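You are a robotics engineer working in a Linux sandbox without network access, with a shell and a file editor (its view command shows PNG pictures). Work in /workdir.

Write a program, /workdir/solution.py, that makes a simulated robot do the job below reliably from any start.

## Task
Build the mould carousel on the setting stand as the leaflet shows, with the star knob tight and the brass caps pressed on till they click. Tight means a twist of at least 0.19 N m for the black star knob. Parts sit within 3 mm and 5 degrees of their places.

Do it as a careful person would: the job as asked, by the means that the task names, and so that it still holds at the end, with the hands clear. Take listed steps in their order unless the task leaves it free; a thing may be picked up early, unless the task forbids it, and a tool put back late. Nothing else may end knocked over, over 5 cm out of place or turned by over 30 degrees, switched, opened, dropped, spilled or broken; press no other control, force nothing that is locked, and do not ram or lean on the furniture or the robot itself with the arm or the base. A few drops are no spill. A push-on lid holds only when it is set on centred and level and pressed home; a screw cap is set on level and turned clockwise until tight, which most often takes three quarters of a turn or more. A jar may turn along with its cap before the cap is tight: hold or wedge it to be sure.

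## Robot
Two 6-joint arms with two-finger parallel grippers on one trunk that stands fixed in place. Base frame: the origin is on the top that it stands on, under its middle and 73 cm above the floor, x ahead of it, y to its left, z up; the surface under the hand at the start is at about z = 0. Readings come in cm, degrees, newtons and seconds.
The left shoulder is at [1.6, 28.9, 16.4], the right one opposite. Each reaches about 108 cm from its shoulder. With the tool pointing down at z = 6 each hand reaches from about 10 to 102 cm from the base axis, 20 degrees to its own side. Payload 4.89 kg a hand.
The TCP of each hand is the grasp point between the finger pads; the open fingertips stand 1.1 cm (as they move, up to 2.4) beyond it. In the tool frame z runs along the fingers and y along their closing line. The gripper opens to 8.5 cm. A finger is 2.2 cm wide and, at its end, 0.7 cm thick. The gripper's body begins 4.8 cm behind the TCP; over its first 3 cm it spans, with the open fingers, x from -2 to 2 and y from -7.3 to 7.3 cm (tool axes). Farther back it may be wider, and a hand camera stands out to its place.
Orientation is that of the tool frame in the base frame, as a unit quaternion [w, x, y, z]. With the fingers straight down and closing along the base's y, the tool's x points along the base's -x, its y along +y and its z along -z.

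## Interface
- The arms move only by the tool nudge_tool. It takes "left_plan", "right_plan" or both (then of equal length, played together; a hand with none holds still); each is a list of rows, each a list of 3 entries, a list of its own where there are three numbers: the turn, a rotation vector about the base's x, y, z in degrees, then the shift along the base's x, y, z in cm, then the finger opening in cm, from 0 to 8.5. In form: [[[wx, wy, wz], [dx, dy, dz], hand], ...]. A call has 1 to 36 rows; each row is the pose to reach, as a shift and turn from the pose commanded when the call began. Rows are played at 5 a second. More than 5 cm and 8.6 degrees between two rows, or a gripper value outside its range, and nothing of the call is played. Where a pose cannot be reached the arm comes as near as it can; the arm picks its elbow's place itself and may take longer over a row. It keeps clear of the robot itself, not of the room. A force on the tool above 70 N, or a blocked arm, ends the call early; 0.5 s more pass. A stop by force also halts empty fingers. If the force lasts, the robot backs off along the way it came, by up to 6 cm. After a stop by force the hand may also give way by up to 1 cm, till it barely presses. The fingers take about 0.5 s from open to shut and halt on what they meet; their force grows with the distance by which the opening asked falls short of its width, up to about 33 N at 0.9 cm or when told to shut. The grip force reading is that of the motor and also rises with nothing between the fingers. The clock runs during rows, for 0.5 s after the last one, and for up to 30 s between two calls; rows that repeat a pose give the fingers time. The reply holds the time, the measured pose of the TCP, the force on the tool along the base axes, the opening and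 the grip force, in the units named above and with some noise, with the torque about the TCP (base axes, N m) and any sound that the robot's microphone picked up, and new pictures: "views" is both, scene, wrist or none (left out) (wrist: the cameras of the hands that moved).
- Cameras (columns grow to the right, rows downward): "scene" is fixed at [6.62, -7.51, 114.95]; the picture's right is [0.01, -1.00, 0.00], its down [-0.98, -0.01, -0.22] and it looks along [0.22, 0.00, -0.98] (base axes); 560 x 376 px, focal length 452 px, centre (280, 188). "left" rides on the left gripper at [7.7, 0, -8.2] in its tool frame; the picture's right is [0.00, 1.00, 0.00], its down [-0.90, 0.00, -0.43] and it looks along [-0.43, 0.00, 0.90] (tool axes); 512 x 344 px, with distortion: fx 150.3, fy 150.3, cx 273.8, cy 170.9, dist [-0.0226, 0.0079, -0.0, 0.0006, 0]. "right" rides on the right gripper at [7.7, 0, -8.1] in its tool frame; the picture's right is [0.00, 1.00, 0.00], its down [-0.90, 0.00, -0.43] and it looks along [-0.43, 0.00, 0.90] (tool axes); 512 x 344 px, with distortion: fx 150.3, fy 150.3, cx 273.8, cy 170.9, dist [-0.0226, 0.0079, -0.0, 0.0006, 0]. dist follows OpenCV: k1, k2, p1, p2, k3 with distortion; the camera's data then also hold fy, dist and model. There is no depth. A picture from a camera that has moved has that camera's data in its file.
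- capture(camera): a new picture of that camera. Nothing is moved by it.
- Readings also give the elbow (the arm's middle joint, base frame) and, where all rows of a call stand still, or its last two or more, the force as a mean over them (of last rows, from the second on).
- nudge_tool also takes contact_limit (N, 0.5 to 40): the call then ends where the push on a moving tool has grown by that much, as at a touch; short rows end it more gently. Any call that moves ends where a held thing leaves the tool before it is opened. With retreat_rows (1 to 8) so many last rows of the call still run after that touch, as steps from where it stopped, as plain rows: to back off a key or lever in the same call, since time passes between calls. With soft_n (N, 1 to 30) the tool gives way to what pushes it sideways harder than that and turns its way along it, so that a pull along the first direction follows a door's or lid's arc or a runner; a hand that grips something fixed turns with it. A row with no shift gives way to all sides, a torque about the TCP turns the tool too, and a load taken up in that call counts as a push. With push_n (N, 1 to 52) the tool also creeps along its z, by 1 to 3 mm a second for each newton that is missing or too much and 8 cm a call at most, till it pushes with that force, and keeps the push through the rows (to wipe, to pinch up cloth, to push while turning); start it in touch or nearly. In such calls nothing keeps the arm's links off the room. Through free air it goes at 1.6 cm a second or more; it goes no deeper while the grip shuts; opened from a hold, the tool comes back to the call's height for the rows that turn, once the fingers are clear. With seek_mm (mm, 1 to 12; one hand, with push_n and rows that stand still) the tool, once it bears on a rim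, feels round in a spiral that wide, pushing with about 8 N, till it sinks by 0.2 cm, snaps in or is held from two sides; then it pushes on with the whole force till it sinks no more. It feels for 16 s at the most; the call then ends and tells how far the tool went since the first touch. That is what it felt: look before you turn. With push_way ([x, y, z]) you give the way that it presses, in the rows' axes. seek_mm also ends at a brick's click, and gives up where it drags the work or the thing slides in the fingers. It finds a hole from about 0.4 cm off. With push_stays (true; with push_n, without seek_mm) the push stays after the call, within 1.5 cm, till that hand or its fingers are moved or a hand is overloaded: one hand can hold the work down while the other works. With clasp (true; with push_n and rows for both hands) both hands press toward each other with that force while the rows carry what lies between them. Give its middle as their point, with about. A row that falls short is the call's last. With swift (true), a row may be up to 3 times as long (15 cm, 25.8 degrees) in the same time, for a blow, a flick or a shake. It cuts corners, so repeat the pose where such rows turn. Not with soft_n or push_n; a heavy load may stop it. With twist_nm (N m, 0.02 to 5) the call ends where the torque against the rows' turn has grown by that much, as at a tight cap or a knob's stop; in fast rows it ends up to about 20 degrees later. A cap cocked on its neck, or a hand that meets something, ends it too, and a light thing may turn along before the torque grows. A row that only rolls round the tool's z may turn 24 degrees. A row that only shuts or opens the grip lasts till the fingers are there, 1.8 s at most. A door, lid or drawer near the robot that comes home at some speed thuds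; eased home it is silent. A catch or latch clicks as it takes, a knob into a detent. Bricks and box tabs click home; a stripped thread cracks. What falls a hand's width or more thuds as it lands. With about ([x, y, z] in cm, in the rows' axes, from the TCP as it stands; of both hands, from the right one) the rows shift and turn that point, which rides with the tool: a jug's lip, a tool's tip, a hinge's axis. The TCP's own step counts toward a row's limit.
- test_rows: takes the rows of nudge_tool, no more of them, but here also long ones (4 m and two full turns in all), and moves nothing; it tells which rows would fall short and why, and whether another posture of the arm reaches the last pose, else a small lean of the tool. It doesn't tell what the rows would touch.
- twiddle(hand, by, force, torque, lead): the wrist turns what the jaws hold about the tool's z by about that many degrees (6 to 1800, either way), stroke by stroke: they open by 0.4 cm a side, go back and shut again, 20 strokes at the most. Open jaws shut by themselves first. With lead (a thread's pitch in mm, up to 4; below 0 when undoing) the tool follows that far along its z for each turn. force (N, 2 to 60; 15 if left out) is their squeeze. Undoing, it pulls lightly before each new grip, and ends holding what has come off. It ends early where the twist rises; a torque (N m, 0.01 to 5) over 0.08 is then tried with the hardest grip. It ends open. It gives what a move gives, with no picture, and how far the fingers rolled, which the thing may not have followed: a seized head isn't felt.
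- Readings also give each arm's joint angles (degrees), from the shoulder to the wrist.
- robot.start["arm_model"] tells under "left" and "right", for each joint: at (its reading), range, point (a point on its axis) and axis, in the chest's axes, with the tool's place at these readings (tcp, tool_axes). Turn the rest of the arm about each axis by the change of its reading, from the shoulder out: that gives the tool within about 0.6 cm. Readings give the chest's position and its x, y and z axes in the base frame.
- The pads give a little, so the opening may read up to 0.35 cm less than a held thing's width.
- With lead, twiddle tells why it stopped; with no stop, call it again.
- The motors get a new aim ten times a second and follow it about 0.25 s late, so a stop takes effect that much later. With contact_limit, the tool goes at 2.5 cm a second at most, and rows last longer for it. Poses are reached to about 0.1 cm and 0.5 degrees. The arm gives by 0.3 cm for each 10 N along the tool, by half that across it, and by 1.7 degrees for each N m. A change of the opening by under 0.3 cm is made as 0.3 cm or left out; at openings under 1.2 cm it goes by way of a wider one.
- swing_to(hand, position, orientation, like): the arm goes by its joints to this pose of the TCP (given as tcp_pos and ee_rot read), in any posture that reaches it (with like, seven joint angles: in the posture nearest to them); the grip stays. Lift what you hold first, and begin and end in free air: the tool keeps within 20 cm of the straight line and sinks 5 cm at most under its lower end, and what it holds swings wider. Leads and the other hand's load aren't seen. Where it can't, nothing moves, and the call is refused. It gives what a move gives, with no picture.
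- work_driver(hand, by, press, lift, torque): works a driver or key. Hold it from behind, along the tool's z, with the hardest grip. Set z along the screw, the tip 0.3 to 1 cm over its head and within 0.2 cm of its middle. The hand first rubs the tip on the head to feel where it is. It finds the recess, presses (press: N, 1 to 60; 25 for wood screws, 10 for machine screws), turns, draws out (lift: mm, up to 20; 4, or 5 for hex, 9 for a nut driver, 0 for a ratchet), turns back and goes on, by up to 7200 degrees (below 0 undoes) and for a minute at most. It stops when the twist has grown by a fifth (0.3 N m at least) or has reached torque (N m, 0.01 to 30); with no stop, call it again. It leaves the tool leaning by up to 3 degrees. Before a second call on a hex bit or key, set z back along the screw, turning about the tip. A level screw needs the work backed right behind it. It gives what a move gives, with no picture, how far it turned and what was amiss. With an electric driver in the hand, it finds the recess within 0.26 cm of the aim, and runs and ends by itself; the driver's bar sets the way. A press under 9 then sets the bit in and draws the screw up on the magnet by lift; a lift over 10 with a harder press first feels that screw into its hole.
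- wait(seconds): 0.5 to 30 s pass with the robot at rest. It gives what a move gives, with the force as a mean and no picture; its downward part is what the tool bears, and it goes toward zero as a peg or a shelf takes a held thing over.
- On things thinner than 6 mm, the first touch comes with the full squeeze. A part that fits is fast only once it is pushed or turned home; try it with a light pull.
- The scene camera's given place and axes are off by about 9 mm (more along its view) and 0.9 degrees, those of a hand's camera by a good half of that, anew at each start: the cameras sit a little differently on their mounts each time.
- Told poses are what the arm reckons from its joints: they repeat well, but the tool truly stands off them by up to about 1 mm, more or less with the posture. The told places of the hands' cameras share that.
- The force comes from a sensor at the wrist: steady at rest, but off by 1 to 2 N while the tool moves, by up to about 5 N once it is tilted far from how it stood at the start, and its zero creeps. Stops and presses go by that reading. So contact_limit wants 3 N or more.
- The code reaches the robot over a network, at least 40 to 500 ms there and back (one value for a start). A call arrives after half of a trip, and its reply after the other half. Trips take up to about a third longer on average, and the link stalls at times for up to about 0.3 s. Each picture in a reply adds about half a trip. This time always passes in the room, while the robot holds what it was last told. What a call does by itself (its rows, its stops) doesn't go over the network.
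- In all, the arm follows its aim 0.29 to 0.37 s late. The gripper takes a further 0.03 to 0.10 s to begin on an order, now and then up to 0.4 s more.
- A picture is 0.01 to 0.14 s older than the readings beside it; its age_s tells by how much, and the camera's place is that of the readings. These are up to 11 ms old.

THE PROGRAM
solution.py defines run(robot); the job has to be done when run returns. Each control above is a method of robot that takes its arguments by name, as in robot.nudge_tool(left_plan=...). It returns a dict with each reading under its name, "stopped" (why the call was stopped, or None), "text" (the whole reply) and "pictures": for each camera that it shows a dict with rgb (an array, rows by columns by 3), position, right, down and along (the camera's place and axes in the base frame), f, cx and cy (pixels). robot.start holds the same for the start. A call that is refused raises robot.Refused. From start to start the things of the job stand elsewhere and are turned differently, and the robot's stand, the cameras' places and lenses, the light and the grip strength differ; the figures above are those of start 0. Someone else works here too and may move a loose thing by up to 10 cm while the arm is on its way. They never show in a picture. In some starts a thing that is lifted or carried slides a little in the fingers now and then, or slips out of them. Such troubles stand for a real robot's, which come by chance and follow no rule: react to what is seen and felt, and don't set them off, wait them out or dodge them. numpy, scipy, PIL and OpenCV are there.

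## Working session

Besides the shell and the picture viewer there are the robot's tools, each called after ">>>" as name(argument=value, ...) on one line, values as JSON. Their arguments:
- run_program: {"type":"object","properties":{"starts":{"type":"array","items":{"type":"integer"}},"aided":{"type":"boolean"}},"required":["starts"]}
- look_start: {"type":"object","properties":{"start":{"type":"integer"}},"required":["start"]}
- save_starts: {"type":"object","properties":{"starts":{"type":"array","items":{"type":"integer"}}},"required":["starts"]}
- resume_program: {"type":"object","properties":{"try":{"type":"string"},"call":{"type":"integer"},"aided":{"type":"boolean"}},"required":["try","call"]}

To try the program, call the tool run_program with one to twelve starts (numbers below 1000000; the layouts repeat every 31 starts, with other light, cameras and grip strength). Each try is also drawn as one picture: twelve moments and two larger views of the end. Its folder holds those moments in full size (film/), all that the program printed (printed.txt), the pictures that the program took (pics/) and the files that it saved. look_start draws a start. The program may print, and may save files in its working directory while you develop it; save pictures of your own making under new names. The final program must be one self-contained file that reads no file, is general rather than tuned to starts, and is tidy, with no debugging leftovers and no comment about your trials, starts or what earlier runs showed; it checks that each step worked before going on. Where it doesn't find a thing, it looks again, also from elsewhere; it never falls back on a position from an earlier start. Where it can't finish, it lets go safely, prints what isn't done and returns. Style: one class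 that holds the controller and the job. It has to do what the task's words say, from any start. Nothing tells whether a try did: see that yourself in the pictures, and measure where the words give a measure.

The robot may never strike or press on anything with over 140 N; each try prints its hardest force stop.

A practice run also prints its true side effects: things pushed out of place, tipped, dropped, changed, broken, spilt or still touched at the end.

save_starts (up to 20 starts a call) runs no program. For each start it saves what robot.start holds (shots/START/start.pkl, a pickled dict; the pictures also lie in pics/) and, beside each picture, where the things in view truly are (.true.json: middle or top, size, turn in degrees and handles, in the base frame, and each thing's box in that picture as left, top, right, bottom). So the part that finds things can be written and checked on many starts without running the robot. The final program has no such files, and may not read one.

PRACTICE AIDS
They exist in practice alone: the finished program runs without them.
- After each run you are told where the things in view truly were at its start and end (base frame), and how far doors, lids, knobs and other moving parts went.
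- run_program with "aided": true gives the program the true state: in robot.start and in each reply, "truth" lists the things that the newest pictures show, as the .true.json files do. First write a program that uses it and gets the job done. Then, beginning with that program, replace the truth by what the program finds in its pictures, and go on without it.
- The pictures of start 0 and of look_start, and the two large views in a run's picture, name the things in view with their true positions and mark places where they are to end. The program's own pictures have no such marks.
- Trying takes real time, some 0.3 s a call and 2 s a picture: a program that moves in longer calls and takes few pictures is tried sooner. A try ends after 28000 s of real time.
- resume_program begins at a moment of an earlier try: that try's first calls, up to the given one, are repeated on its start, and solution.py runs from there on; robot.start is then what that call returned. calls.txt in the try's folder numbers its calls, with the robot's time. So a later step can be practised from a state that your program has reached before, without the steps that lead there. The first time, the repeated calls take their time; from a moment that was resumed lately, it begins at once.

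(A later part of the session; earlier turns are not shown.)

```bash
cd /workdir && ls && cat mk.sh mkfinal.sh && cat dev1.py dev_tail.py final_tail.py
```

```text
__pycache__
ba.py
base.py
dev1.py
dev2.py
dev3.py
dev4.py
dev5.py
dev6.py
dev_tail.py
ds.py
dv.py
e1.py
e2.py
e3.py
ed.py
fake.py
final_tail.py
geo.py
kin.py
lg.py
mk.sh
mkfinal.sh
old_solution.py
pics
pv.py
runs
shots
sm.py
solution.py
src
src_v1
src_v2
src_v3
start0
t_aim.py
t_aim2.py
t_ba.py
t_ba2.py
t_cl.py
t_cl2.py
t_col.py
t_det.py
t_drop.py
t_feas.py
t_g.py
t_gap.py
t_hv.py
t_knob.py
t_lean.py
t_lie.py
t_mv.py
t_ov.py
t_pl.py
t_q.py
t_q2.py
t_r13.py
t_r13b.py
t_reg.py
t_room.py
t_self.py
t_self2.py
t_self3.py
t_shape.py
t_why.py
t_world.py
t_x.py
tmp
why.py
x1.py
x2.py
#!/bin/bash
cat src/*.py "$@" > solution.py
#!/bin/bash
cat src/*.py final_tail.py | grep -v '^ *self\.note(' > ${1:-solution.py}

    def note(self, *a):
        self.robot.log.append(('note', a, {}))

class Dev(CarouselBuilder):
    armed = due = False
    def keep(self, i):
        import pickle
        pickle.dump({k: v for k, v in vars(self).items() if k not in ('robot', 'readings')}, open(f'state{i}.pkl', 'wb'))
        self.robot.log.append(('step', (i, STEPS[min(i, 19)], sum(n not in ('note', 'step', 'start') for n, _, _ in self.robot.log)), {}))
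    def survey(self):
        import pickle
        if RESUME: vars(self).update(pickle.load(open(f'/workdir/runs/{RESUME[0]}/state{RESUME[1]}.pkl', 'rb')))
        else: super().survey()
        self.rng = getattr(self, 'rng', None) or np.random.default_rng(int(abs(self.stand.place[0]) * 1e6))
    def step(self, kind, pin):
        i = STEPS.index((kind, pin))
        if i < len(self.fitted) or i >= LAST: return
        self.keep(i); self.due = i != 1 and self.rng.uniform() < RATE
        super().step(kind, pin)
        if i == LAST - 1: self.keep(LAST)
    def hover(self, pin):
        self.armed, self.due = self.due, False
        super().hover(pin)
    def play(self, hand, rows, **o):
        if not (self.armed and self.held and self.held.hand == hand): return super().play(hand, rows, **o)
        self.armed = False
        k = int(self.rng.uniform(LO, HI) * len(rows)); w = self.opening[hand]
        plan = [[list(map(float, t)), list(map(float, s)), w + 2.8 * (i >= k - 1)] for i, (t, s) in enumerate(rows[:k + 2])]
        self.readings = self.robot.nudge_tool(**{hand + '_plan': plan}, views='none')
        self.readings = self.robot.nudge_tool(**{hand + '_plan': [[[0, 0, 0], [0, 0, 0], w]] * 2}, views='none')
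        self.note('STAGED', self.held.thing.kind, self.foot() - self.stand.place)
        raise Setback('staged drop')
def run(robot):
    import traceback
    robot = _Log(robot)
    try: Dev(robot).build()
    except Exception: print(traceback.format_exc()[-600:])
    finally: robot.save()
RESUME = None
LAST = 20
RATE, LO, HI = 0.0, 0.15, 0.95

class _Log:
    def __init__(s, robot):
        s._r = robot; s.start = robot.start; s.Refused = robot.Refused; s.log = [('start', {}, robot.start)]
    def __getattr__(s, n):
        f = getattr(s._r, n)
        def call(**k):
            r = f(**k); s.log.append((n, k, r)); return r
        return call
    def save(s):
        import pickle; pickle.dump(s.log, open('log.pkl', 'wb'))


def run(robot):
    CarouselBuilder(robot).build()
```

```bash
cd /workdir && cat src/a_head.py src/b_class.py src/c_kin.py
```

```text
"""Builds the mould carousel on its setting stand with two arms and their wrist cameras.

Lengths are in cm, forces in N and angles in degrees (joint angles in radians).
Positions are in the base frame unless a name says otherwise.
"""
from collections import Counter, namedtuple
from contextlib import suppress
from functools import cache
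from types import SimpleNamespace

import cv2
import numpy as np
from scipy import ndimage
from scipy.optimize import least_squares
from scipy.sparse.csgraph import shortest_path
from scipy.spatial import cKDTree
from scipy.spatial.transform import Rotation

UP, RADIUS = np.array([0.0, 0.0, 1.0]), np.array([0.0, 0.0, 0.0, 1.0])
HANDS = ("left", "right")

# The arms. The left one is the mirror image of the right one.
MIRROR = {"left": np.array([1.0, -1.0, 1.0]), "right": np.ones(3)}
SHOULDER = np.array([6.0, -42.0, 16.4])
UPPER_ARM, FOREARM, WRIST_OFFSET, WRIST_LINK, TOOL_LENGTH = 42.5, 39.2, 13.4, 10.0, 24.2
JOINT_RANGE = np.radians([[-168.5, 168.5], [-85, 105], [18, 157], [-55, 265], [20, 160], [-172, 172]])
JOINT_LEVERS = np.array([20, 20, 20, 10, 10, 5])
PARKED = np.radians([0, -22, 42, 20, 90, 0])
LENS = np.array([7.7, 0.0, -8.2])
PALM = 4.8
MAST = np.array([[0, 0, 3, 5.5], [0, 0, 9, 5.5], [5, 0, 13, 4.5], [-2, 0, 16, 5], [-5, 0, 26, 5],
                 [-7, 0, 35, 5], [-9, 0, 44, 5], [-11, 0, 53, 5], [-13, 0, 62, 5], [-14, 0, 71, 6],
                 [-13, 0, 84, 13]], float)

# Least gaps that planned poses keep, and the further gap kept on the way.
WALL_MARGIN, THING_MARGIN, ROBOT_MARGIN, ELBOW_MARGIN, FOREARM_MARGIN = 0.9, 0.15, 3.0, 1.4, 1.2
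TRAVEL_MARGIN = 1.6
# The robot refuses to bring a hand near an arm's foot, base, shoulder and upper arm. The gap that it
# wants is the sum of one for that link and one for the fingers, the gripper's body or the camera.
LINK_GAPS, HAND_GAPS = np.repeat([4.7, 2.9, 0.5, 4.1], [1, 3, 3, 11]), np.repeat([0, 1.5, -2.0], [36, 2, 2])
UNSURVEYED_HEIGHT = 27.0
LEAFLET_WIDTH, LEAFLET_LENGTH, LEAFLET_SLOPE = 42.0, 31.0, 60.0

# Views that cover the table: hand, x, distance from the side wall (None: by the right arm's foot), yaw.
SURVEY_VIEWS = [("right", 22, 20, -90), ("right", 42, 18, 0), ("right", 58, 20, -30), ("right", 35, 42, 90),
                ("right", 22, 45, 170), ("left", 50, 88, 0), ("left", 30, 85, 90), ("left", 25, 60, 180),
                ("left", 45, 55, -60), ("left", 25, None, -140)]

# The parts: radius at the foot and at the top, height, radius of the bore, width between the pads,
# height of the fingertips over the foot when held, height of the foot when fitted, and colour.
# A colour is a range of greenness and one of blueness, both as log ratios against the table's tint.
Part = namedtuple("Part", "foot top height bore width hold seat colour")
GREY, GLARE = (-0.25, -0.055, -0.17, 0.17), 240
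PARTS = {
    "collar": Part(2.2, 2.14, 1.0, 1.03, 4.4, 0.15, 4.0, (-0.2, 0.05, -2.0, -0.33)),
    "plate": Part(9.33, 9.33, 0.6, 0.0, 4.0, 1.9, 5.0, GREY),
    "sleeve": Part(1.6, 1.56, 3.0, 0.98, 3.2, 1.0, 8.6, (-2.0, -0.14, -3.0, -0.2)),
    "washer": Part(1.9, 1.87, 0.8, 1.02, 3.8, 0.15, 11.6, GREY),
    "knob": Part(2.25, 2.25, 3.2, 0.0, 4.3, 1.2, 12.4, GREY),
    "ring": Part(2.6, 2.55, 0.9, 0.4, 5.2, 0.15, 5.6, (-0.4, 0.05, 0.2, 2.0)),
    "cup": Part(2.3, 1.86, 4.6, 0.38, 4.1, 2.2, 6.5, (-0.11, 0.06, -0.45, -0.12)),
    "cap": Part(1.3, 1.23, 1.4, 0.0, 2.6, 0.25, 11.1, (-0.11, 0.09, -0.7, -0.13)),
    "stand": Part(9.2, 6.5, 0.65, 0.0, 0.0, 0.0, 0.0, GREY),
}
COUNTS = {"collar": 1, "plate": 1, "sleeve": 1, "washer": 1, "knob": 1, "ring": 5, "cup": 5, "cap": 5}
# The leaflet's steps: a part and the number of its pin on the plate, or None for the spindle.
STEPS = [(kind, pin if count > 1 else None) for kind, count in COUNTS.items() for pin in range(count)]

# How a fallen part may lie. For each tilt: the height of its foot's middle, and of the fingertips that take it.
# A part that has no tilt of 180 is the same either way up.
FALLEN = {"collar": {90: (2.2, 0.75)}, "sleeve": {90: (1.6, 0.3)}, "washer": {90: (1.9, 0.45)},
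          "knob": {90: (2.0, 0.6), 180: (3.2, 0.2)}, "ring": {90: (2.6, 1.15)},
          "cup": {95.5: (2.29, 0.8), 180: (4.6, 2.2)}, "cap": {90: (1.3, 0.15), 180: (1.4, 0.25)}}
HUB_RADIUS, HUB_HEIGHT = 2.0, 3.6
PIN_CIRCLE, PIN_RADIUS, PIN_HEIGHT = 6.6, 0.3, 7.0
INDEX_CIRCLE, INDEX_TOP = 3.5, 6.1
DISC_RADIUS, DISC_TOP, SPINDLE_RADIUS, SPINDLE_TOP, STUD_RADIUS, STUD_TOP = 4.46, 4.0, 0.9, 11.9, 0.4, 13.15
KNOB_DIP, KNOB_RIM, KNOB_UNDERSIDE, KNOB_HUB, CAP_RIM, CAP_SOCKET = 0.38, 2.98, 1.8, 1.3, 1.26, 0.39
FINGER_HALF_WIDTH, FINGER_GAP = 1.1, 0.8
CLEAR_RADIUS, HOVER = 13.5, 2.5
THREAD_PITCH, KNOB_TWIST = 0.125, 0.28
PITCHES, TURNING_PITCHES = (0, -15, 15, -30, 30, -45, 45), np.arange(-40, 71, 5)
FIFTHS = np.arange(5) * 72.0

# An outline's points lie on the top edge, the bottom edge, a mark on either face (such as a bore), or a flank.
TOP_EDGE, BOTTOM_EDGE, MARK, UNDER_MARK, FLANK = range(5)


class Setback(Exception):
    """A step did not work; the message says what was seen or felt."""


class CarouselBuilder:
    """The controller of both arms and the job itself."""

    def __init__(self, robot):
        self.robot = robot
        self.readings = robot.start
        self.random = np.random.default_rng(0)
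        self.opening = {hand: 8.5 for hand in HANDS}
        self.mount = {camera: np.zeros(6) for camera in HANDS}
        self.table_tint = {}
        self.back_wall = self.side_wall = None
        self.leaflet = self.clutter = self.stand = None
        self.unseen = self.unseen_origin = self.fixtures = None
        self.overlooked = set()
        self.spindle = {}
        self.last_seen = self.trying = None
        self.failed_poses, self.blocked_spots = [], []
        self.leeway = 0.0
        self.loose = []
        self.fitted = []
        self.held = None
        self.clicked = False
        self.twist_zero = 0.0
    # ------------------------------------------------------------------ geometry

    @staticmethod
    def turn(rotation_vector):
        return Rotation.from_rotvec(rotation_vector, degrees=True).as_matrix()

    @staticmethod
    def turn_between(before, after):
        return Rotation.from_matrix(after @ before.T).as_rotvec(degrees=True)

    @staticmethod
    def heading(degrees):
        """Level unit vectors in these directions."""
        angle = np.radians(degrees)
        return np.stack([np.cos(angle), np.sin(angle), 0 * angle], -1)

    @staticmethod
    def frame(yaw, tilt=0.0):
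        """Axes that are tilted about y and then turned about the vertical."""
        return Rotation.from_euler("ZY", np.stack(np.broadcast_arrays(yaw, tilt), -1), degrees=True).as_matrix()

    @staticmethod
    def yaw_of(axes):
        return np.degrees(np.arctan2(-axes[0, 1], axes[1, 1]))

    @classmethod
    def tool(cls, yaw, pitch=0.0):
        """Tool axes: fingers down, the camera looking toward yaw, leant about the closing line."""
        return cls.frame(yaw, pitch) * [-1, 1, -1]

    @staticmethod
    def posture(kind, tilt):
        """The heights of a part's foot, and of the fingertips that take it, when it rests at this tilt."""
        return FALLEN[kind][tilt] if tilt else (0.0, PARTS[kind].hold)

    @classmethod
    def middle(cls, thing):
        """The spot under the middle of a thing, on what it rests on."""
        return thing.place - cls.foot_for(thing.kind, 0.0, thing.yaw, thing.tilt)

    @classmethod
    def foot_for(cls, kind, spot, yaw, tilt):
        """Where the foot of a part is that rests at this yaw and tilt with its middle over spot."""
        lever = PARTS[kind].height / 2 * cls.frame(yaw, tilt)[..., 2] * [1, 1, 0]
        return spot + cls.posture(kind, tilt)[0] * UP - lever

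    @staticmethod
    def extent(thing):
        """Radius and height of an upright cylinder round a thing's middle that covers it."""
        part = PARTS[thing.kind]
        if 0 < thing.tilt < 180:
            return np.hypot(part.foot, part.height / 2) - 0.2, 2 * part.foot
        return part.foot, part.height

    @staticmethod
    def fingertip(opening):
        """How far the fingertips stand beyond the TCP at this opening."""
        return np.sqrt(5.75 ** 2 - (opening / 2 - 0.55) ** 2) - 3.3

    @staticmethod
    def arm_shape(hand, joints):
        """TCP, tool axes and covering spheres (x, y, z, r) of an arm for rows of joint angles."""
        pan, lift, elbow_bend, pitch, yaw, roll = np.atleast_2d(joints).T[..., None]
        ahead = np.hstack([np.cos(pan), np.sin(pan), 0 * pan])
        inward = np.cross(UP, ahead)

        def leaning(angle):
            return np.sin(angle) * ahead + np.cos(angle) * UP

        shoulder = SHOULDER + 0 * ahead
        elbow = shoulder + UPPER_ARM * leaning(lift)
        wrist = elbow + FOREARM * leaning(lift + elbow_bend)
        droop = lift + elbow_bend - pitch
        link = leaning(droop + np.pi / 2)
        z = np.cos(yaw) * inward - np.sin(yaw) * leaning(droop)
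        x = -np.cos(roll) * link - np.sin(roll) * np.cross(z, link)
        knee = wrist + WRIST_OFFSET * inward
        head = knee + WRIST_LINK * link
        capsules = [(shoulder - 11.4 * UP, shoulder, 6.3, 1),
                    (shoulder - 7 * UP, shoulder + 2 * UP, 6.2, 3),
                    (shoulder + 7 * inward, shoulder + 15.8 * inward, 6.2, 3),
                    (shoulder + 13.8 * inward, elbow + 13.8 * inward, 5.3, 11),
                    (elbow + 2.7 * inward, elbow + 14.7 * inward, 5.8, 3),
                    (elbow + 0.7 * inward, wrist + 0.7 * inward, 4.3, 11),
                    (wrist + 1.3 * inward + leaning(lift + elbow_bend), wrist, 7.0, 1),
                    (knee - 1.2 * link, knee, 5.2, 1),
                    (wrist - 1.3 * inward, wrist + 12.7 * inward, 4.4, 4),
                    (knee - link, head + link, 4.4, 4),
                    (head - 2 * z, head + 11 * z, 4.4, 5)]
        centres = np.concatenate([a[:, None] + np.linspace(0, 1, n)[:, None] * (b - a)[:, None]
                                  for a, b, _, n in capsules], 1) * MIRROR[hand]
        radii = np.concatenate([[r] * n for _, _, r, n in capsules])
        spheres = np.dstack([centres, np.broadcast_to(radii, centres.shape[:2])])
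        tcp, x, z = (v * MIRROR[hand] for v in (head + TOOL_LENGTH * z, x, z))
        return tcp, np.stack([x, np.cross(z, x), z], 2), spheres

    @staticmethod
    def joints_for(hand, tcp, axes):
        """Joint angles for rows of poses; a row is NaN where the pose is out of reach."""
        x, z = (np.reshape(axes, (-1, 3, 3))[:, :, k] * MIRROR[hand] for k in (0, 2))
        head = np.atleast_2d(tcp) * MIRROR[hand] - TOOL_LENGTH * z - SHOULDER

        def dot(a, b):
            return (a * b).sum(1)

        with np.errstate(invalid="ignore"):
            pan = np.arctan2(head[:, 1], head[:, 0]) - np.arcsin(WRIST_OFFSET / np.hypot(*head.T[:2]))
            ahead = np.stack([np.cos(pan), np.sin(pan), 0 * pan], 1)
            yaw = np.arccos(dot(z, np.cross(UP, ahead)))
            droop = np.arctan2(-dot(z, ahead), -z[:, 2])
            link = np.cos(droop)[:, None] * ahead - np.sin(droop)[:, None] * UP
            out, high = dot(head - WRIST_LINK * link, ahead), (head - WRIST_LINK * link)[:, 2]
            bend = np.arccos((out ** 2 + high ** 2 - UPPER_ARM ** 2 - FOREARM ** 2)
                             / (2 * UPPER_ARM * FOREARM))
            lift = np.arctan2(out, high) - np.arctan2(FOREARM * np.sin(bend),
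                                                      UPPER_ARM + FOREARM * np.cos(bend))
            roll = np.arctan2(-dot(x, np.cross(z, link)), -dot(x, link))
        joints = np.stack([pan, lift, bend, lift + bend - droop, yaw, roll], 1)
        joints[~((joints > JOINT_RANGE[:, 0]) & (joints < JOINT_RANGE[:, 1])).all(1)] = np.nan
        return joints

    @classmethod
    def hand_spheres(cls, opening):
        """Spheres (x, y, z, r) in the tool frame that cover the gripper and its camera."""
        tip, half = cls.fingertip(opening), opening / 2
        side = [(x, half + 0.38, tip - h, 0.45) for x in (-0.7, 0, 0.7) for h in (0.4, 1.1, 1.8)]
        side += [(x, half + y, tip - h, r) for x in (-0.55, 0.55)
                 for y, h, r in ((0.7, 2.7, 0.85), (1.1, 3.8, 1.0), (2.2, 5.1, 1.1))]
        side += [(0, 5.6, -6.6, 1.7), (0, 5.6, -8.8, 1.7), (0, half / 2 + 1.2, -6.2, 2.0)]
        middle = [(0, 0, -6.8, 2.0), (0, 0, -10.2, 4.0), (8.2, 0, -9.3, 3.1), (5, 0, -12.5, 2.3)]
        return np.vstack([side, np.array(side) * [1, -1, 1, 1], middle])
```

```bash
cd /workdir && cat src/d_move.py src/e_pic.py
```

```text
    # ------------------------------------------------------------------ keeping clear

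    def room_distance(self, points):
        """Distance of points to the walls and the leaflet."""
        distance = np.minimum(self.back_wall - points[..., 0], points[..., 1] - self.side_wall)
        if self.leaflet is None:
            return distance
        local = (points - self.leaflet.place) @ self.turn(self.leaflet.yaw * UP)
        slope = np.radians(LEAFLET_SLOPE)
        before = local[..., 2] * np.cos(slope) - local[..., 0] * np.sin(slope)
        above = local[..., 2] - LEAFLET_LENGTH * np.sin(slope)
        beside = np.abs(local[..., 1]) - LEAFLET_WIDTH / 2
        return np.minimum(distance, self.distance_outside(np.maximum(before, above), beside) + 0.3)

    @staticmethod
    def distance_outside(*beyond):
        """Distance to a body, from how far points lie beyond its bounds in ways that stand square to each other."""
        beyond = np.stack(beyond, -1)
        return np.linalg.norm(np.maximum(beyond, 0), axis=-1) + np.minimum(beyond.max(-1), 0)

    def foot_distance(self, points):
        """Distance of points to the stand's square foot."""
        x, y, z = np.moveaxis((points - self.stand.place) @ self.frame(self.stand.yaw), -1, 0)
        half = PARTS["stand"].top
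        return self.distance_outside(np.abs(x) - half, np.abs(y) - half, z - PARTS["stand"].height)

    def things_distance(self, points, ignore=()):
        """Distance of points to what stands on the table; before the survey, to all it might be."""
        if self.clutter is None:
            return points[..., 2] - UNSURVEYED_HEIGHT
        distance = np.minimum(self.clutter.query(points, distance_upper_bound=14)[0], 14)
        distance = np.minimum(distance - 0.7 - 0.1 * np.clip(points[..., 2], 0, 13), self.foot_distance(points))
        for post in self.posts(ignore):
            distance = np.minimum(distance, self.post_distance(points, *post))
        return distance

    def post_distance(self, points, x, y, radius, bottom, top):
        return self.distance_outside(np.hypot(points[..., 0] - x, points[..., 1] - y) - radius,
                                     np.maximum(points[..., 2] - top, bottom - points[..., 2]))

    def clearance(self, hand, joints, opening, ignore=(), load=None, other=PARKED, floor=-9.0):
        """Room to spare, beyond the least margins, for rows of joint angles (-99: out of reach).

        The fingers and their load have to stay over floor, the bulkier links over the table.
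        """
        joints = np.atleast_2d(joints)
        if len(joints) > 100:
            return np.concatenate([self.clearance(hand, some, opening, ignore, load, other, floor)
                                   for some in np.array_split(joints, len(joints) // 50)])
        result = np.full(len(joints), -99.0)
        reached = np.isfinite(joints).all(1)
        if not reached.any():
            return result
        tcp, axes, arm = self.arm_shape(hand, joints[reached])

        def placed(spheres, origin, frame):
            centres = origin[:, None] + np.einsum("nij,kj->nki", frame, spheres[:, :3])
            return np.dstack([centres, np.broadcast_to(spheres[:, 3], centres.shape[:2])])

        def apart(a, b):
            between = np.sqrt(sum((a[:, :, None, k] - b[:, None, :, k]) ** 2 for k in range(3)))
            return (between - a[:, :, None, 3] - b[:, None, :, 3]).min((1, 2))

        shape = self.hand_spheres(opening)
        gripper = placed(shape if load is None else np.vstack([shape, load]), tcp, axes)
        other_tcp, other_axes, other_arm = self.arm_shape(self.other(hand), other)
        neighbour = np.hstack([other_arm, placed(self.hand_spheres(8.5), other_tcp, other_axes)])
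        moving, outer, front = (np.hstack([arm[:, first:], gripper]) for first in (4, 18, 28))
        solid = gripper[:, :len(shape)]
        bulky = np.hstack([arm[:, 21:], solid[:, shape[:, 3] > 1]])
        guarded = np.hstack([arm[:, 38:], solid + HAND_GAPS[:, None] * RADIUS])
        result[reached] = np.min([
            (self.room_distance(moving[..., :3]) - moving[..., 3]).min(1) - WALL_MARGIN,
            (self.things_distance(outer[..., :3], ignore) - outer[..., 3]).min(1) - THING_MARGIN,
            (bulky[..., 2] - bulky[..., 3]).min(1) - THING_MARGIN,
            (gripper[..., 2] - gripper[..., 3]).min(1) - floor,
            apart(moving, neighbour) - ROBOT_MARGIN + self.leeway,
            apart(front, MAST[None]) - ROBOT_MARGIN + self.leeway,
            apart(arm[:, 4:28], MAST[None]) - ELBOW_MARGIN,
            *(apart(guarded, links[:, :18] + LINK_GAPS[:, None] * RADIUS) + self.leeway for links in (arm, other_arm)),
            3 * (np.hypot(*(tcp - TOOL_LENGTH * axes[:, :, 2] - SHOULDER * MIRROR[hand]).T[:2]) - WRIST_OFFSET - 0.4),
            apart(gripper, arm[:, :18]) - FOREARM_MARGIN,
            apart(solid, arm[:, 21:32]) - FOREARM_MARGIN], 0)
        return result

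    def waypoints(self, hand, start, goal):
        """Joint angles that a way may lead through: over its ends, round the stand and some in between."""
        tcp, axes, _ = self.arm_shape(hand, [start, goal])
        nodes = []
        for k in (0, 1):
            spread = self.random.normal(0, 1, (40, 3)) * self.random.uniform(2, 14, (40, 1))
            spread[:, 2] = np.abs(spread[:, 2])
            spread = np.vstack([np.outer([2, 5, 9, 14, 20, 30], UP), spread])
            nodes.append(self.joints_for(hand, tcp[k] + spread, axes[k]))
        if self.held is not None:
            round_stand = self.stand.place + CLEAR_RADIUS * self.heading(np.arange(0, 360, 30.0)) + tcp[1, 2] * UP
            nodes.append(self.joints_for(hand, round_stand, axes[1]))
        between = start + self.random.uniform(0, 1, (30, 1)) * (goal - start)
        between[:, :3] += self.random.normal(0, 0.35, (30, 3))
        between[:, 3] = between[:, 1] + between[:, 2]
        inside = ((between > JOINT_RANGE[:, 0]) & (between < JOINT_RANGE[:, 1])).all(1)
        return np.vstack([start, goal, *nodes, between[inside]])

    def route(self, hand, goal):
        """Joint waypoints of a free way to the goal, by a lazily checked roadmap; loads go round the carousel."""
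        start, load = self.joints(hand), self.load_spheres(hand)

        def room(joints):
            return self.clearance(hand, joints, self.opening[hand], load=load,
                                  other=self.joints(self.other(hand)), floor=1.0)

        nodes = self.waypoints(hand, start, goal)
        spare = np.minimum(room(nodes), TRAVEL_MARGIN)
        keep = (spare > min(spare[:2].min(), TRAVEL_MARGIN - 0.01)) | (np.arange(len(nodes)) < 2)
        nodes, spare = nodes[keep], spare[keep]
        places = self.arm_shape(hand, nodes)[0]
        lengths = np.linalg.norm(places[:, None] - places, axis=2)
        strides = lengths + 3 + np.linalg.norm((nodes[:, None] - nodes) * JOINT_LEVERS, axis=2)
        cost = strides.copy()
        if load is not None and self.plate():
            ways = np.linspace(places[:, None, :2], places[:, :2], 20) - self.stand.place[:2]
            cost += 6 * lengths * (np.linalg.norm(ways, axis=-1) < PARTS["plate"].foot + 2).mean(0)
        checked = set()
        for _ in range(400):
            before = shortest_path(cost, indices=0, return_predecessors=True)[1]
            if before[1] < 0:
                break
            way = [1]
            while way[-1]:
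                way.append(before[way[-1]])
            for a, b in zip(way, way[1:]):
                if (a, b) in checked:
                    continue
                share = np.linspace(0, 1, int(strides[a, b] / 2) + 4)
                gone = lengths[a, b] * share
                need = np.minimum(np.minimum(spare[a] + 0.2 * gone, spare[b] + 0.2 * gone[::-1]),
                                  TRAVEL_MARGIN if min(a, b) > 1 else max(spare[a], spare[b]))
                if (room(nodes[a] + share[:, None] * (nodes[b] - nodes[a])) < need - 0.25).any():
                    cost[a, b] = cost[b, a] = np.inf
                    break
                checked.add((a, b))
            else:
                return nodes[way[::-1]]
        return self.cramped_route(hand, nodes[:2], room)

    def cramped_route(self, hand, ends, room):
        """Joint waypoints of a way through a cramped place, by two random trees that grow toward each other."""
        spare = room(ends)

        def free_steps(a, b):
            steps = np.linspace(a, b, int(np.linalg.norm((b - a) * JOINT_LEVERS) / 0.6) + 2)[1:]
            away = np.linalg.norm((steps[:, None] - ends) * JOINT_LEVERS, axis=2)
            need = np.minimum((spare + 0.05 * away).min(1), 0.6) - 0.25
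            for first in range(0, len(steps), 12):
                tight = np.flatnonzero(room(steps[first:first + 12]) < need[first:first + 12])
                if len(tight):
                    return steps[:first + tight[0]], False
            return steps, True

        def grow(tree, target):
            way = min(tree, key=lambda one: np.linalg.norm((one[-1] - target) * JOINT_LEVERS))
            steps, arrived = free_steps(way[-1], target)
            if len(steps):
                tree.append(way + [steps[-1 if arrived else len(steps) // 2]])
            return arrived

        trees = [[[end]] for end in ends]
        for turn in range(3000):
            tree, other = trees[turn % 2], trees[1 - turn % 2]
            stray = self.random.normal(0, self.random.uniform(0.1, 0.8), 6) * (self.random.uniform(0, 1, 6) < 0.6)
            grow(tree, np.clip(tree[self.random.integers(len(tree))][-1] + stray, *JOINT_RANGE.T))
            if grow(other, tree[-1][-1]):
                way, short = trees[0][-1] + trees[1][-1][::-1], [ends[0]]
                while len(way) > 1:
                    way = way[next((k for k in range(len(way) - 1, 1, -1) if free_steps(way[0], way[k])[1]), 1):]
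                    short.append(way[0])
                return np.array(short)
        raise Setback(f"no free way for the {hand} arm")

    # ------------------------------------------------------------------ moving

    @staticmethod
    def other(hand):
        return HANDS[1 - HANDS.index(hand)]

    def pose(self, hand):
        w, x, y, z = self.readings[hand + "_ee_rot"]
        return np.array(self.readings[hand + "_tcp_pos"]), Rotation.from_quat([x, y, z, w]).as_matrix()

    def joints(self, hand):
        return np.radians(np.delete(self.readings[hand + "_joint angles"], 2))

    def play(self, hand, rows, **options):
        """Plays rows of (turn, shift) with the hand's present opening."""
        plan = [[[float(v) for v in turn], [float(v) for v in shift], float(self.opening[hand])]
                for turn, shift in rows]
        try:
            self.readings = self.robot.nudge_tool(**{hand + "_plan": plan}, views="none", **options)
        except self.robot.Refused as refusal:
            raise Setback(f"a move was refused: {refusal}") from refusal
        self.clicked |= self.readings.get("heard") == "snap"
        return self.readings

    def slide(self, hand, shift, turn=(0, 0, 0), step=4.0, rest=1, **options):
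        """Moves straight by this shift and turn, in rows no longer than step."""
        count = int(np.ceil(max(np.linalg.norm(shift) / step, np.linalg.norm(turn) / 8, 1)))
        count = min(count, 36 - rest)
        shares = np.minimum(np.arange(1, count + rest + 1) / count, 1)
        return self.play(hand, [(np.multiply(turn, s), np.multiply(shift, s)) for s in shares], **options)

    def lower(self, hand, depth, force=5):
        """Goes down by this depth, slowest at both ends; tells whether this force was met."""
        shares = (1 - np.cos(np.linspace(0, np.pi, int(np.clip(10 + 2.5 * depth, 6, 35))))) / 2
        rows = [((0, 0, 0), -depth * share * UP) for share in [*shares[1:], 1]]
        return bool(self.play(hand, rows, contact_limit=force)["stopped"])

    def go(self, hand, tcp, axes, within=0.25, step=4.0):
        """Moves straight to a pose near by and corrects until it is reached."""
        for _ in range(4):
            now, now_axes = self.pose(hand)
            shift, turn = tcp - now, self.turn_between(now_axes, axes)
            if np.linalg.norm(shift) < within and np.linalg.norm(turn) < 0.2 + 3 * within:
                return
            if self.slide(hand, shift, turn, step)["stopped"]:
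                raise Setback(self.readings["stopped"])
        if np.linalg.norm(tcp - self.pose(hand)[0]) > 0.3:
            raise Setback(f"the {hand} hand fell short of its pose")

    def follow(self, hand, waypoints):
        """Drives along joint waypoints, more gently with a load, in as few calls as the row limits allow."""
        poses, step = [], 4.4 if self.held is None else 2.6
        for a, b in zip(waypoints, waypoints[1:]):
            tcp, axes, _ = self.arm_shape(hand, np.linspace(a, b, 30))
            stride = np.linalg.norm(np.diff(tcp, axis=0), axis=1).max() / step
            swing = max(np.linalg.norm(self.turn_between(*pair)) for pair in zip(axes, axes[1:])) / 7.8
            count = int(29 * max(stride, swing)) + 1
            shares = np.minimum(np.arange(1, count + 2) / count, 1)
            poses += zip(*self.arm_shape(hand, a + shares[:, None] * (b - a))[:2])
        while poses:
            now, now_axes = self.pose(hand)
            rows = []
            while poses and len(rows) < 36 and (not rows or np.linalg.norm(rows[-1][0]) < 150):
                tcp, axes = poses.pop(0)
                rows.append((self.turn_between(now_axes, axes), tcp - now))
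            if self.play(hand, rows)["stopped"]:
                raise Setback(self.readings["stopped"])
            now, now_axes = self.pose(hand)
            if np.linalg.norm(tcp - now) > 0.55 or np.linalg.norm(self.turn_between(now_axes, axes)) > 2:
                raise Setback(f"the {hand} arm fell short on its way")

    def parked(self, hand):
        return np.abs(self.joints(hand) - PARKED)[:5].max() < 0.05

    def park(self, hand):
        if not self.parked(hand):
            self.follow(hand, self.route(hand, np.append(PARKED[:5], self.joints(hand)[5] / 2)))

    def travel(self, hand, tcp, axes):
        """Goes to a pose by a free way, with the other arm parked."""
        goal = self.joints_for(hand, tcp, axes)[0]
        if not np.isfinite(goal).all():
            raise Setback(f"a pose is out of the {hand} arm's reach")
        self.park(self.other(hand))
        self.follow(hand, self.route(hand, goal))

    def push(self, hand, force, **options):
        """Creeps along the fingers till the tool pushes with this force."""
        return self.play(hand, [((0, 0, 0), (0, 0, 0))] * (3 if options else 12), push_n=force, **options)

    def set_fingers(self, hand, opening):
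        self.opening[hand] = float(np.clip(opening, 0, 8.5))
        self.slide(hand, (0, 0, 0))

    def go_and_look(self, hand, target, yaw, height):
        """A picture from over a spot, as near to the wanted view as the camera can get, or None."""
        yaws = yaw + np.arange(-180, 180, 20.0)
        offsets = np.vstack([np.zeros(3)] + [r * self.heading(np.arange(0, 360, 45.0)) for r in (5, 10, 17, 26)])
        yaws, offsets = np.repeat(yaws, len(offsets)), np.tile(offsets, (len(yaws), 1))
        slope = (LENS[0] - (offsets * self.heading(yaws)).sum(1)) / (height - LENS[2])
        out_of_view = (slope < -0.33) | (slope > 0.55)
        order = np.argsort(np.linalg.norm(offsets, axis=1) + 0.15 * np.abs(yaws - yaw) + 12 * out_of_view)
        places = np.append(target[:2], height) + offsets
        for some in np.array_split(order, 12):
            joints = self.joints_for(hand, places[some], self.tool(yaws[some]))
            free = some[self.clearance(hand, joints, self.opening[hand]) > 1]
            if len(free):
                with suppress(Setback):
                    self.travel(hand, places[free[0]], self.tool(yaws[free[0]]))
                    return self.take_picture(hand)
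                break
        return None

    # ------------------------------------------------------------------ pictures

    def take_picture(self, hand):
        return self.prepare(hand, self.robot.capture(camera=hand)["pictures"][hand])

    def prepare(self, camera, data):
        """Wraps a picture with its lens data and its colours measured against the table's."""
        left, _, right = np.linalg.svd(np.stack([data["right"], data["down"], data["along"]], 1))
        picture = SimpleNamespace(
            camera=camera, rgb=data["rgb"], told_place=np.array(data["position"], float),
            told_axes=left @ right, focal=np.array([data["f"], data.get("fy", data["f"])]),
            centre=np.array([data["cx"], data["cy"]]) - 0.5, dist=np.array(data.get("dist", np.zeros(5)), float))
        level = np.log(cv2.GaussianBlur(picture.rgb.astype(np.float32), (0, 0), 1.0) + 4)
        green, blue = level[..., 1] - (level[..., 0] + level[..., 2]) / 2, level[..., 2] - level[..., 0]
        lit = level[..., 1] > np.log(28)
        if camera not in self.table_tint:
            counts, greens, blues = np.histogram2d(green[lit], blue[lit], (60, 70), ((-0.2, 0.4), (-0.5, 0.9)))
            counts = ndimage.gaussian_filter(counts, 1)
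            peaks = np.argwhere((counts == ndimage.maximum_filter(counts, 5)) & (counts > 6e-4 * lit.sum()))
            self.table_tint[camera] = greens[peaks[-1, 0]] + 0.005, blues[peaks[-1, 1]] + 0.01
        picture.green, picture.blue = green - self.table_tint[camera][0], blue - self.table_tint[camera][1]
        picture.table = ((np.abs(picture.green) < 0.055) & (np.abs(picture.blue) < 0.11)
                         & (level[..., 1] > np.log(18)))
        picture.tone = np.sqrt(cv2.GaussianBlur(picture.rgb.astype(np.float32), (0, 0), 0.5) + 1)
        picture.clear = self.past_fingers(picture, self.readings[camera + "_gripper_width"])
        return picture

    def past_fingers(self, picture, opening):
        """The pixels that the gripper does not cover."""
        clear = np.pad(np.ones(np.subtract(picture.rgb.shape[:2], 6), bool), 3)
        tip, half = self.fingertip(opening), opening / 2
        blocks = [(1.3, half - 0.2, half + 1.3, tip + 0.3, tip - 3.8),
                  (1.6, half + 0.3, half + 3.4, tip - 3.3, -6), (2.0, 0, 7.3, -4.0, -6)]
        lean = self.turn([0, -25.5, 0]) @ [[0, -1, 0], [1, 0, 0], [0, 0, 1]]
        in_tool_frame = SimpleNamespace(**{**vars(picture), "told_place": LENS, "told_axes": lean})
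        for deep, inner, outer, front, back in blocks:
            for side in (-1, 1):
                clear &= ~self.covered(in_tool_frame, np.array(
                    [[x, side * y, z] for x in (-deep, deep) for y in (inner, outer) for z in (front, back)]))
        return clear

    def covered(self, picture, corners):
        """The pixels that a convex body with these corners covers."""
        pixels = self.project(picture, corners)
        hull = cv2.convexHull(pixels[pixels[:, 0] > -999].astype(np.int32))
        return cv2.fillConvexPoly(np.zeros(picture.rgb.shape[:2], np.uint8), hull, 1) > 0

    def camera_pose(self, picture, mount=None):
        mount = self.mount[picture.camera] if mount is None else mount
        return picture.told_place + picture.told_axes @ mount[:3], picture.told_axes @ self.turn(mount[3:])

    def project(self, picture, points, mount=None):
        """Pixels (column, row) of points; far off the picture for points beside or behind the lens."""
        place, axes = self.camera_pose(picture, mount)
        local = (points - place) @ axes
        depth = np.maximum(local[..., 2], 0.3 * np.linalg.norm(local, axis=-1) + 1e-6)
        x, y = local[..., 0] / depth, local[..., 1] / depth
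        k1, k2, p1, p2, k3 = picture.dist
        r2 = x * x + y * y
        gain = 1 + r2 * (k1 + r2 * (k2 + r2 * k3))
        bent = np.stack([x * gain + 2 * p1 * x * y + p2 * (r2 + 2 * x * x),
                         y * gain + 2 * p2 * x * y + p1 * (r2 + 2 * y * y)], -1)
        return np.where((depth == local[..., 2])[..., None], bent * picture.focal + picture.centre, -999)

    def back_project(self, picture, pixels, height):
        """The points at this height that these pixels show."""
        place, axes = self.camera_pose(picture)
        flat = ((np.reshape(pixels, (-1, 1, 2)) - picture.centre) / picture.focal).astype(float)
        flat = cv2.undistortPoints(flat, np.eye(3), picture.dist)[:, 0]
        rays = np.column_stack([flat, np.ones(len(flat))]) @ axes.T
        return place + rays * (height - place[2]) / np.minimum(rays[:, 2:], -1e-3)

    @staticmethod
    def sample(image, pixels, outside=0.0):
        """The image's values at these pixels."""
        flat = np.reshape(pixels, (-1, 2)).astype(np.float32)
        padded = np.resize(flat, (len(flat) // 1024 + 1, 1024, 2))
        values = cv2.remap(np.asarray(image, np.float32), padded, None, cv2.INTER_LINEAR,
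                           borderValue=(outside,) * 4)
        return values.reshape(-1, *image.shape[2:])[:len(flat)].reshape(pixels.shape[:-1] + image.shape[2:])

    def find_walls(self, pictures):
        """The walls stand at the far and the right edge of the table."""
        xs, ys = np.arange(0, 110, 0.25), np.arange(-130, 20, 0.25)
        ground = np.stack(np.broadcast_arrays(xs[:, None], ys, 0), -1)
        seen = np.zeros(ground.shape[:2], bool)
        for picture in pictures:
            table = ndimage.binary_opening(picture.table, np.ones((5, 5)))
            place = self.camera_pose(picture)[0]
            near = np.linalg.norm(ground[..., :2] - place[:2], axis=-1) < 1.3 * place[2]
            seen |= near & (self.sample(table, self.project(picture, ground)) > 0.5)
        regions = ndimage.label(seen)[0]
        seen = regions == 1 + np.bincount(regions.ravel())[1:].argmax()
        self.back_wall = xs[np.flatnonzero(seen.sum(1) > 30)[-1]]
        self.side_wall = ys[np.flatnonzero(seen.sum(0) > 60)[0]]
```

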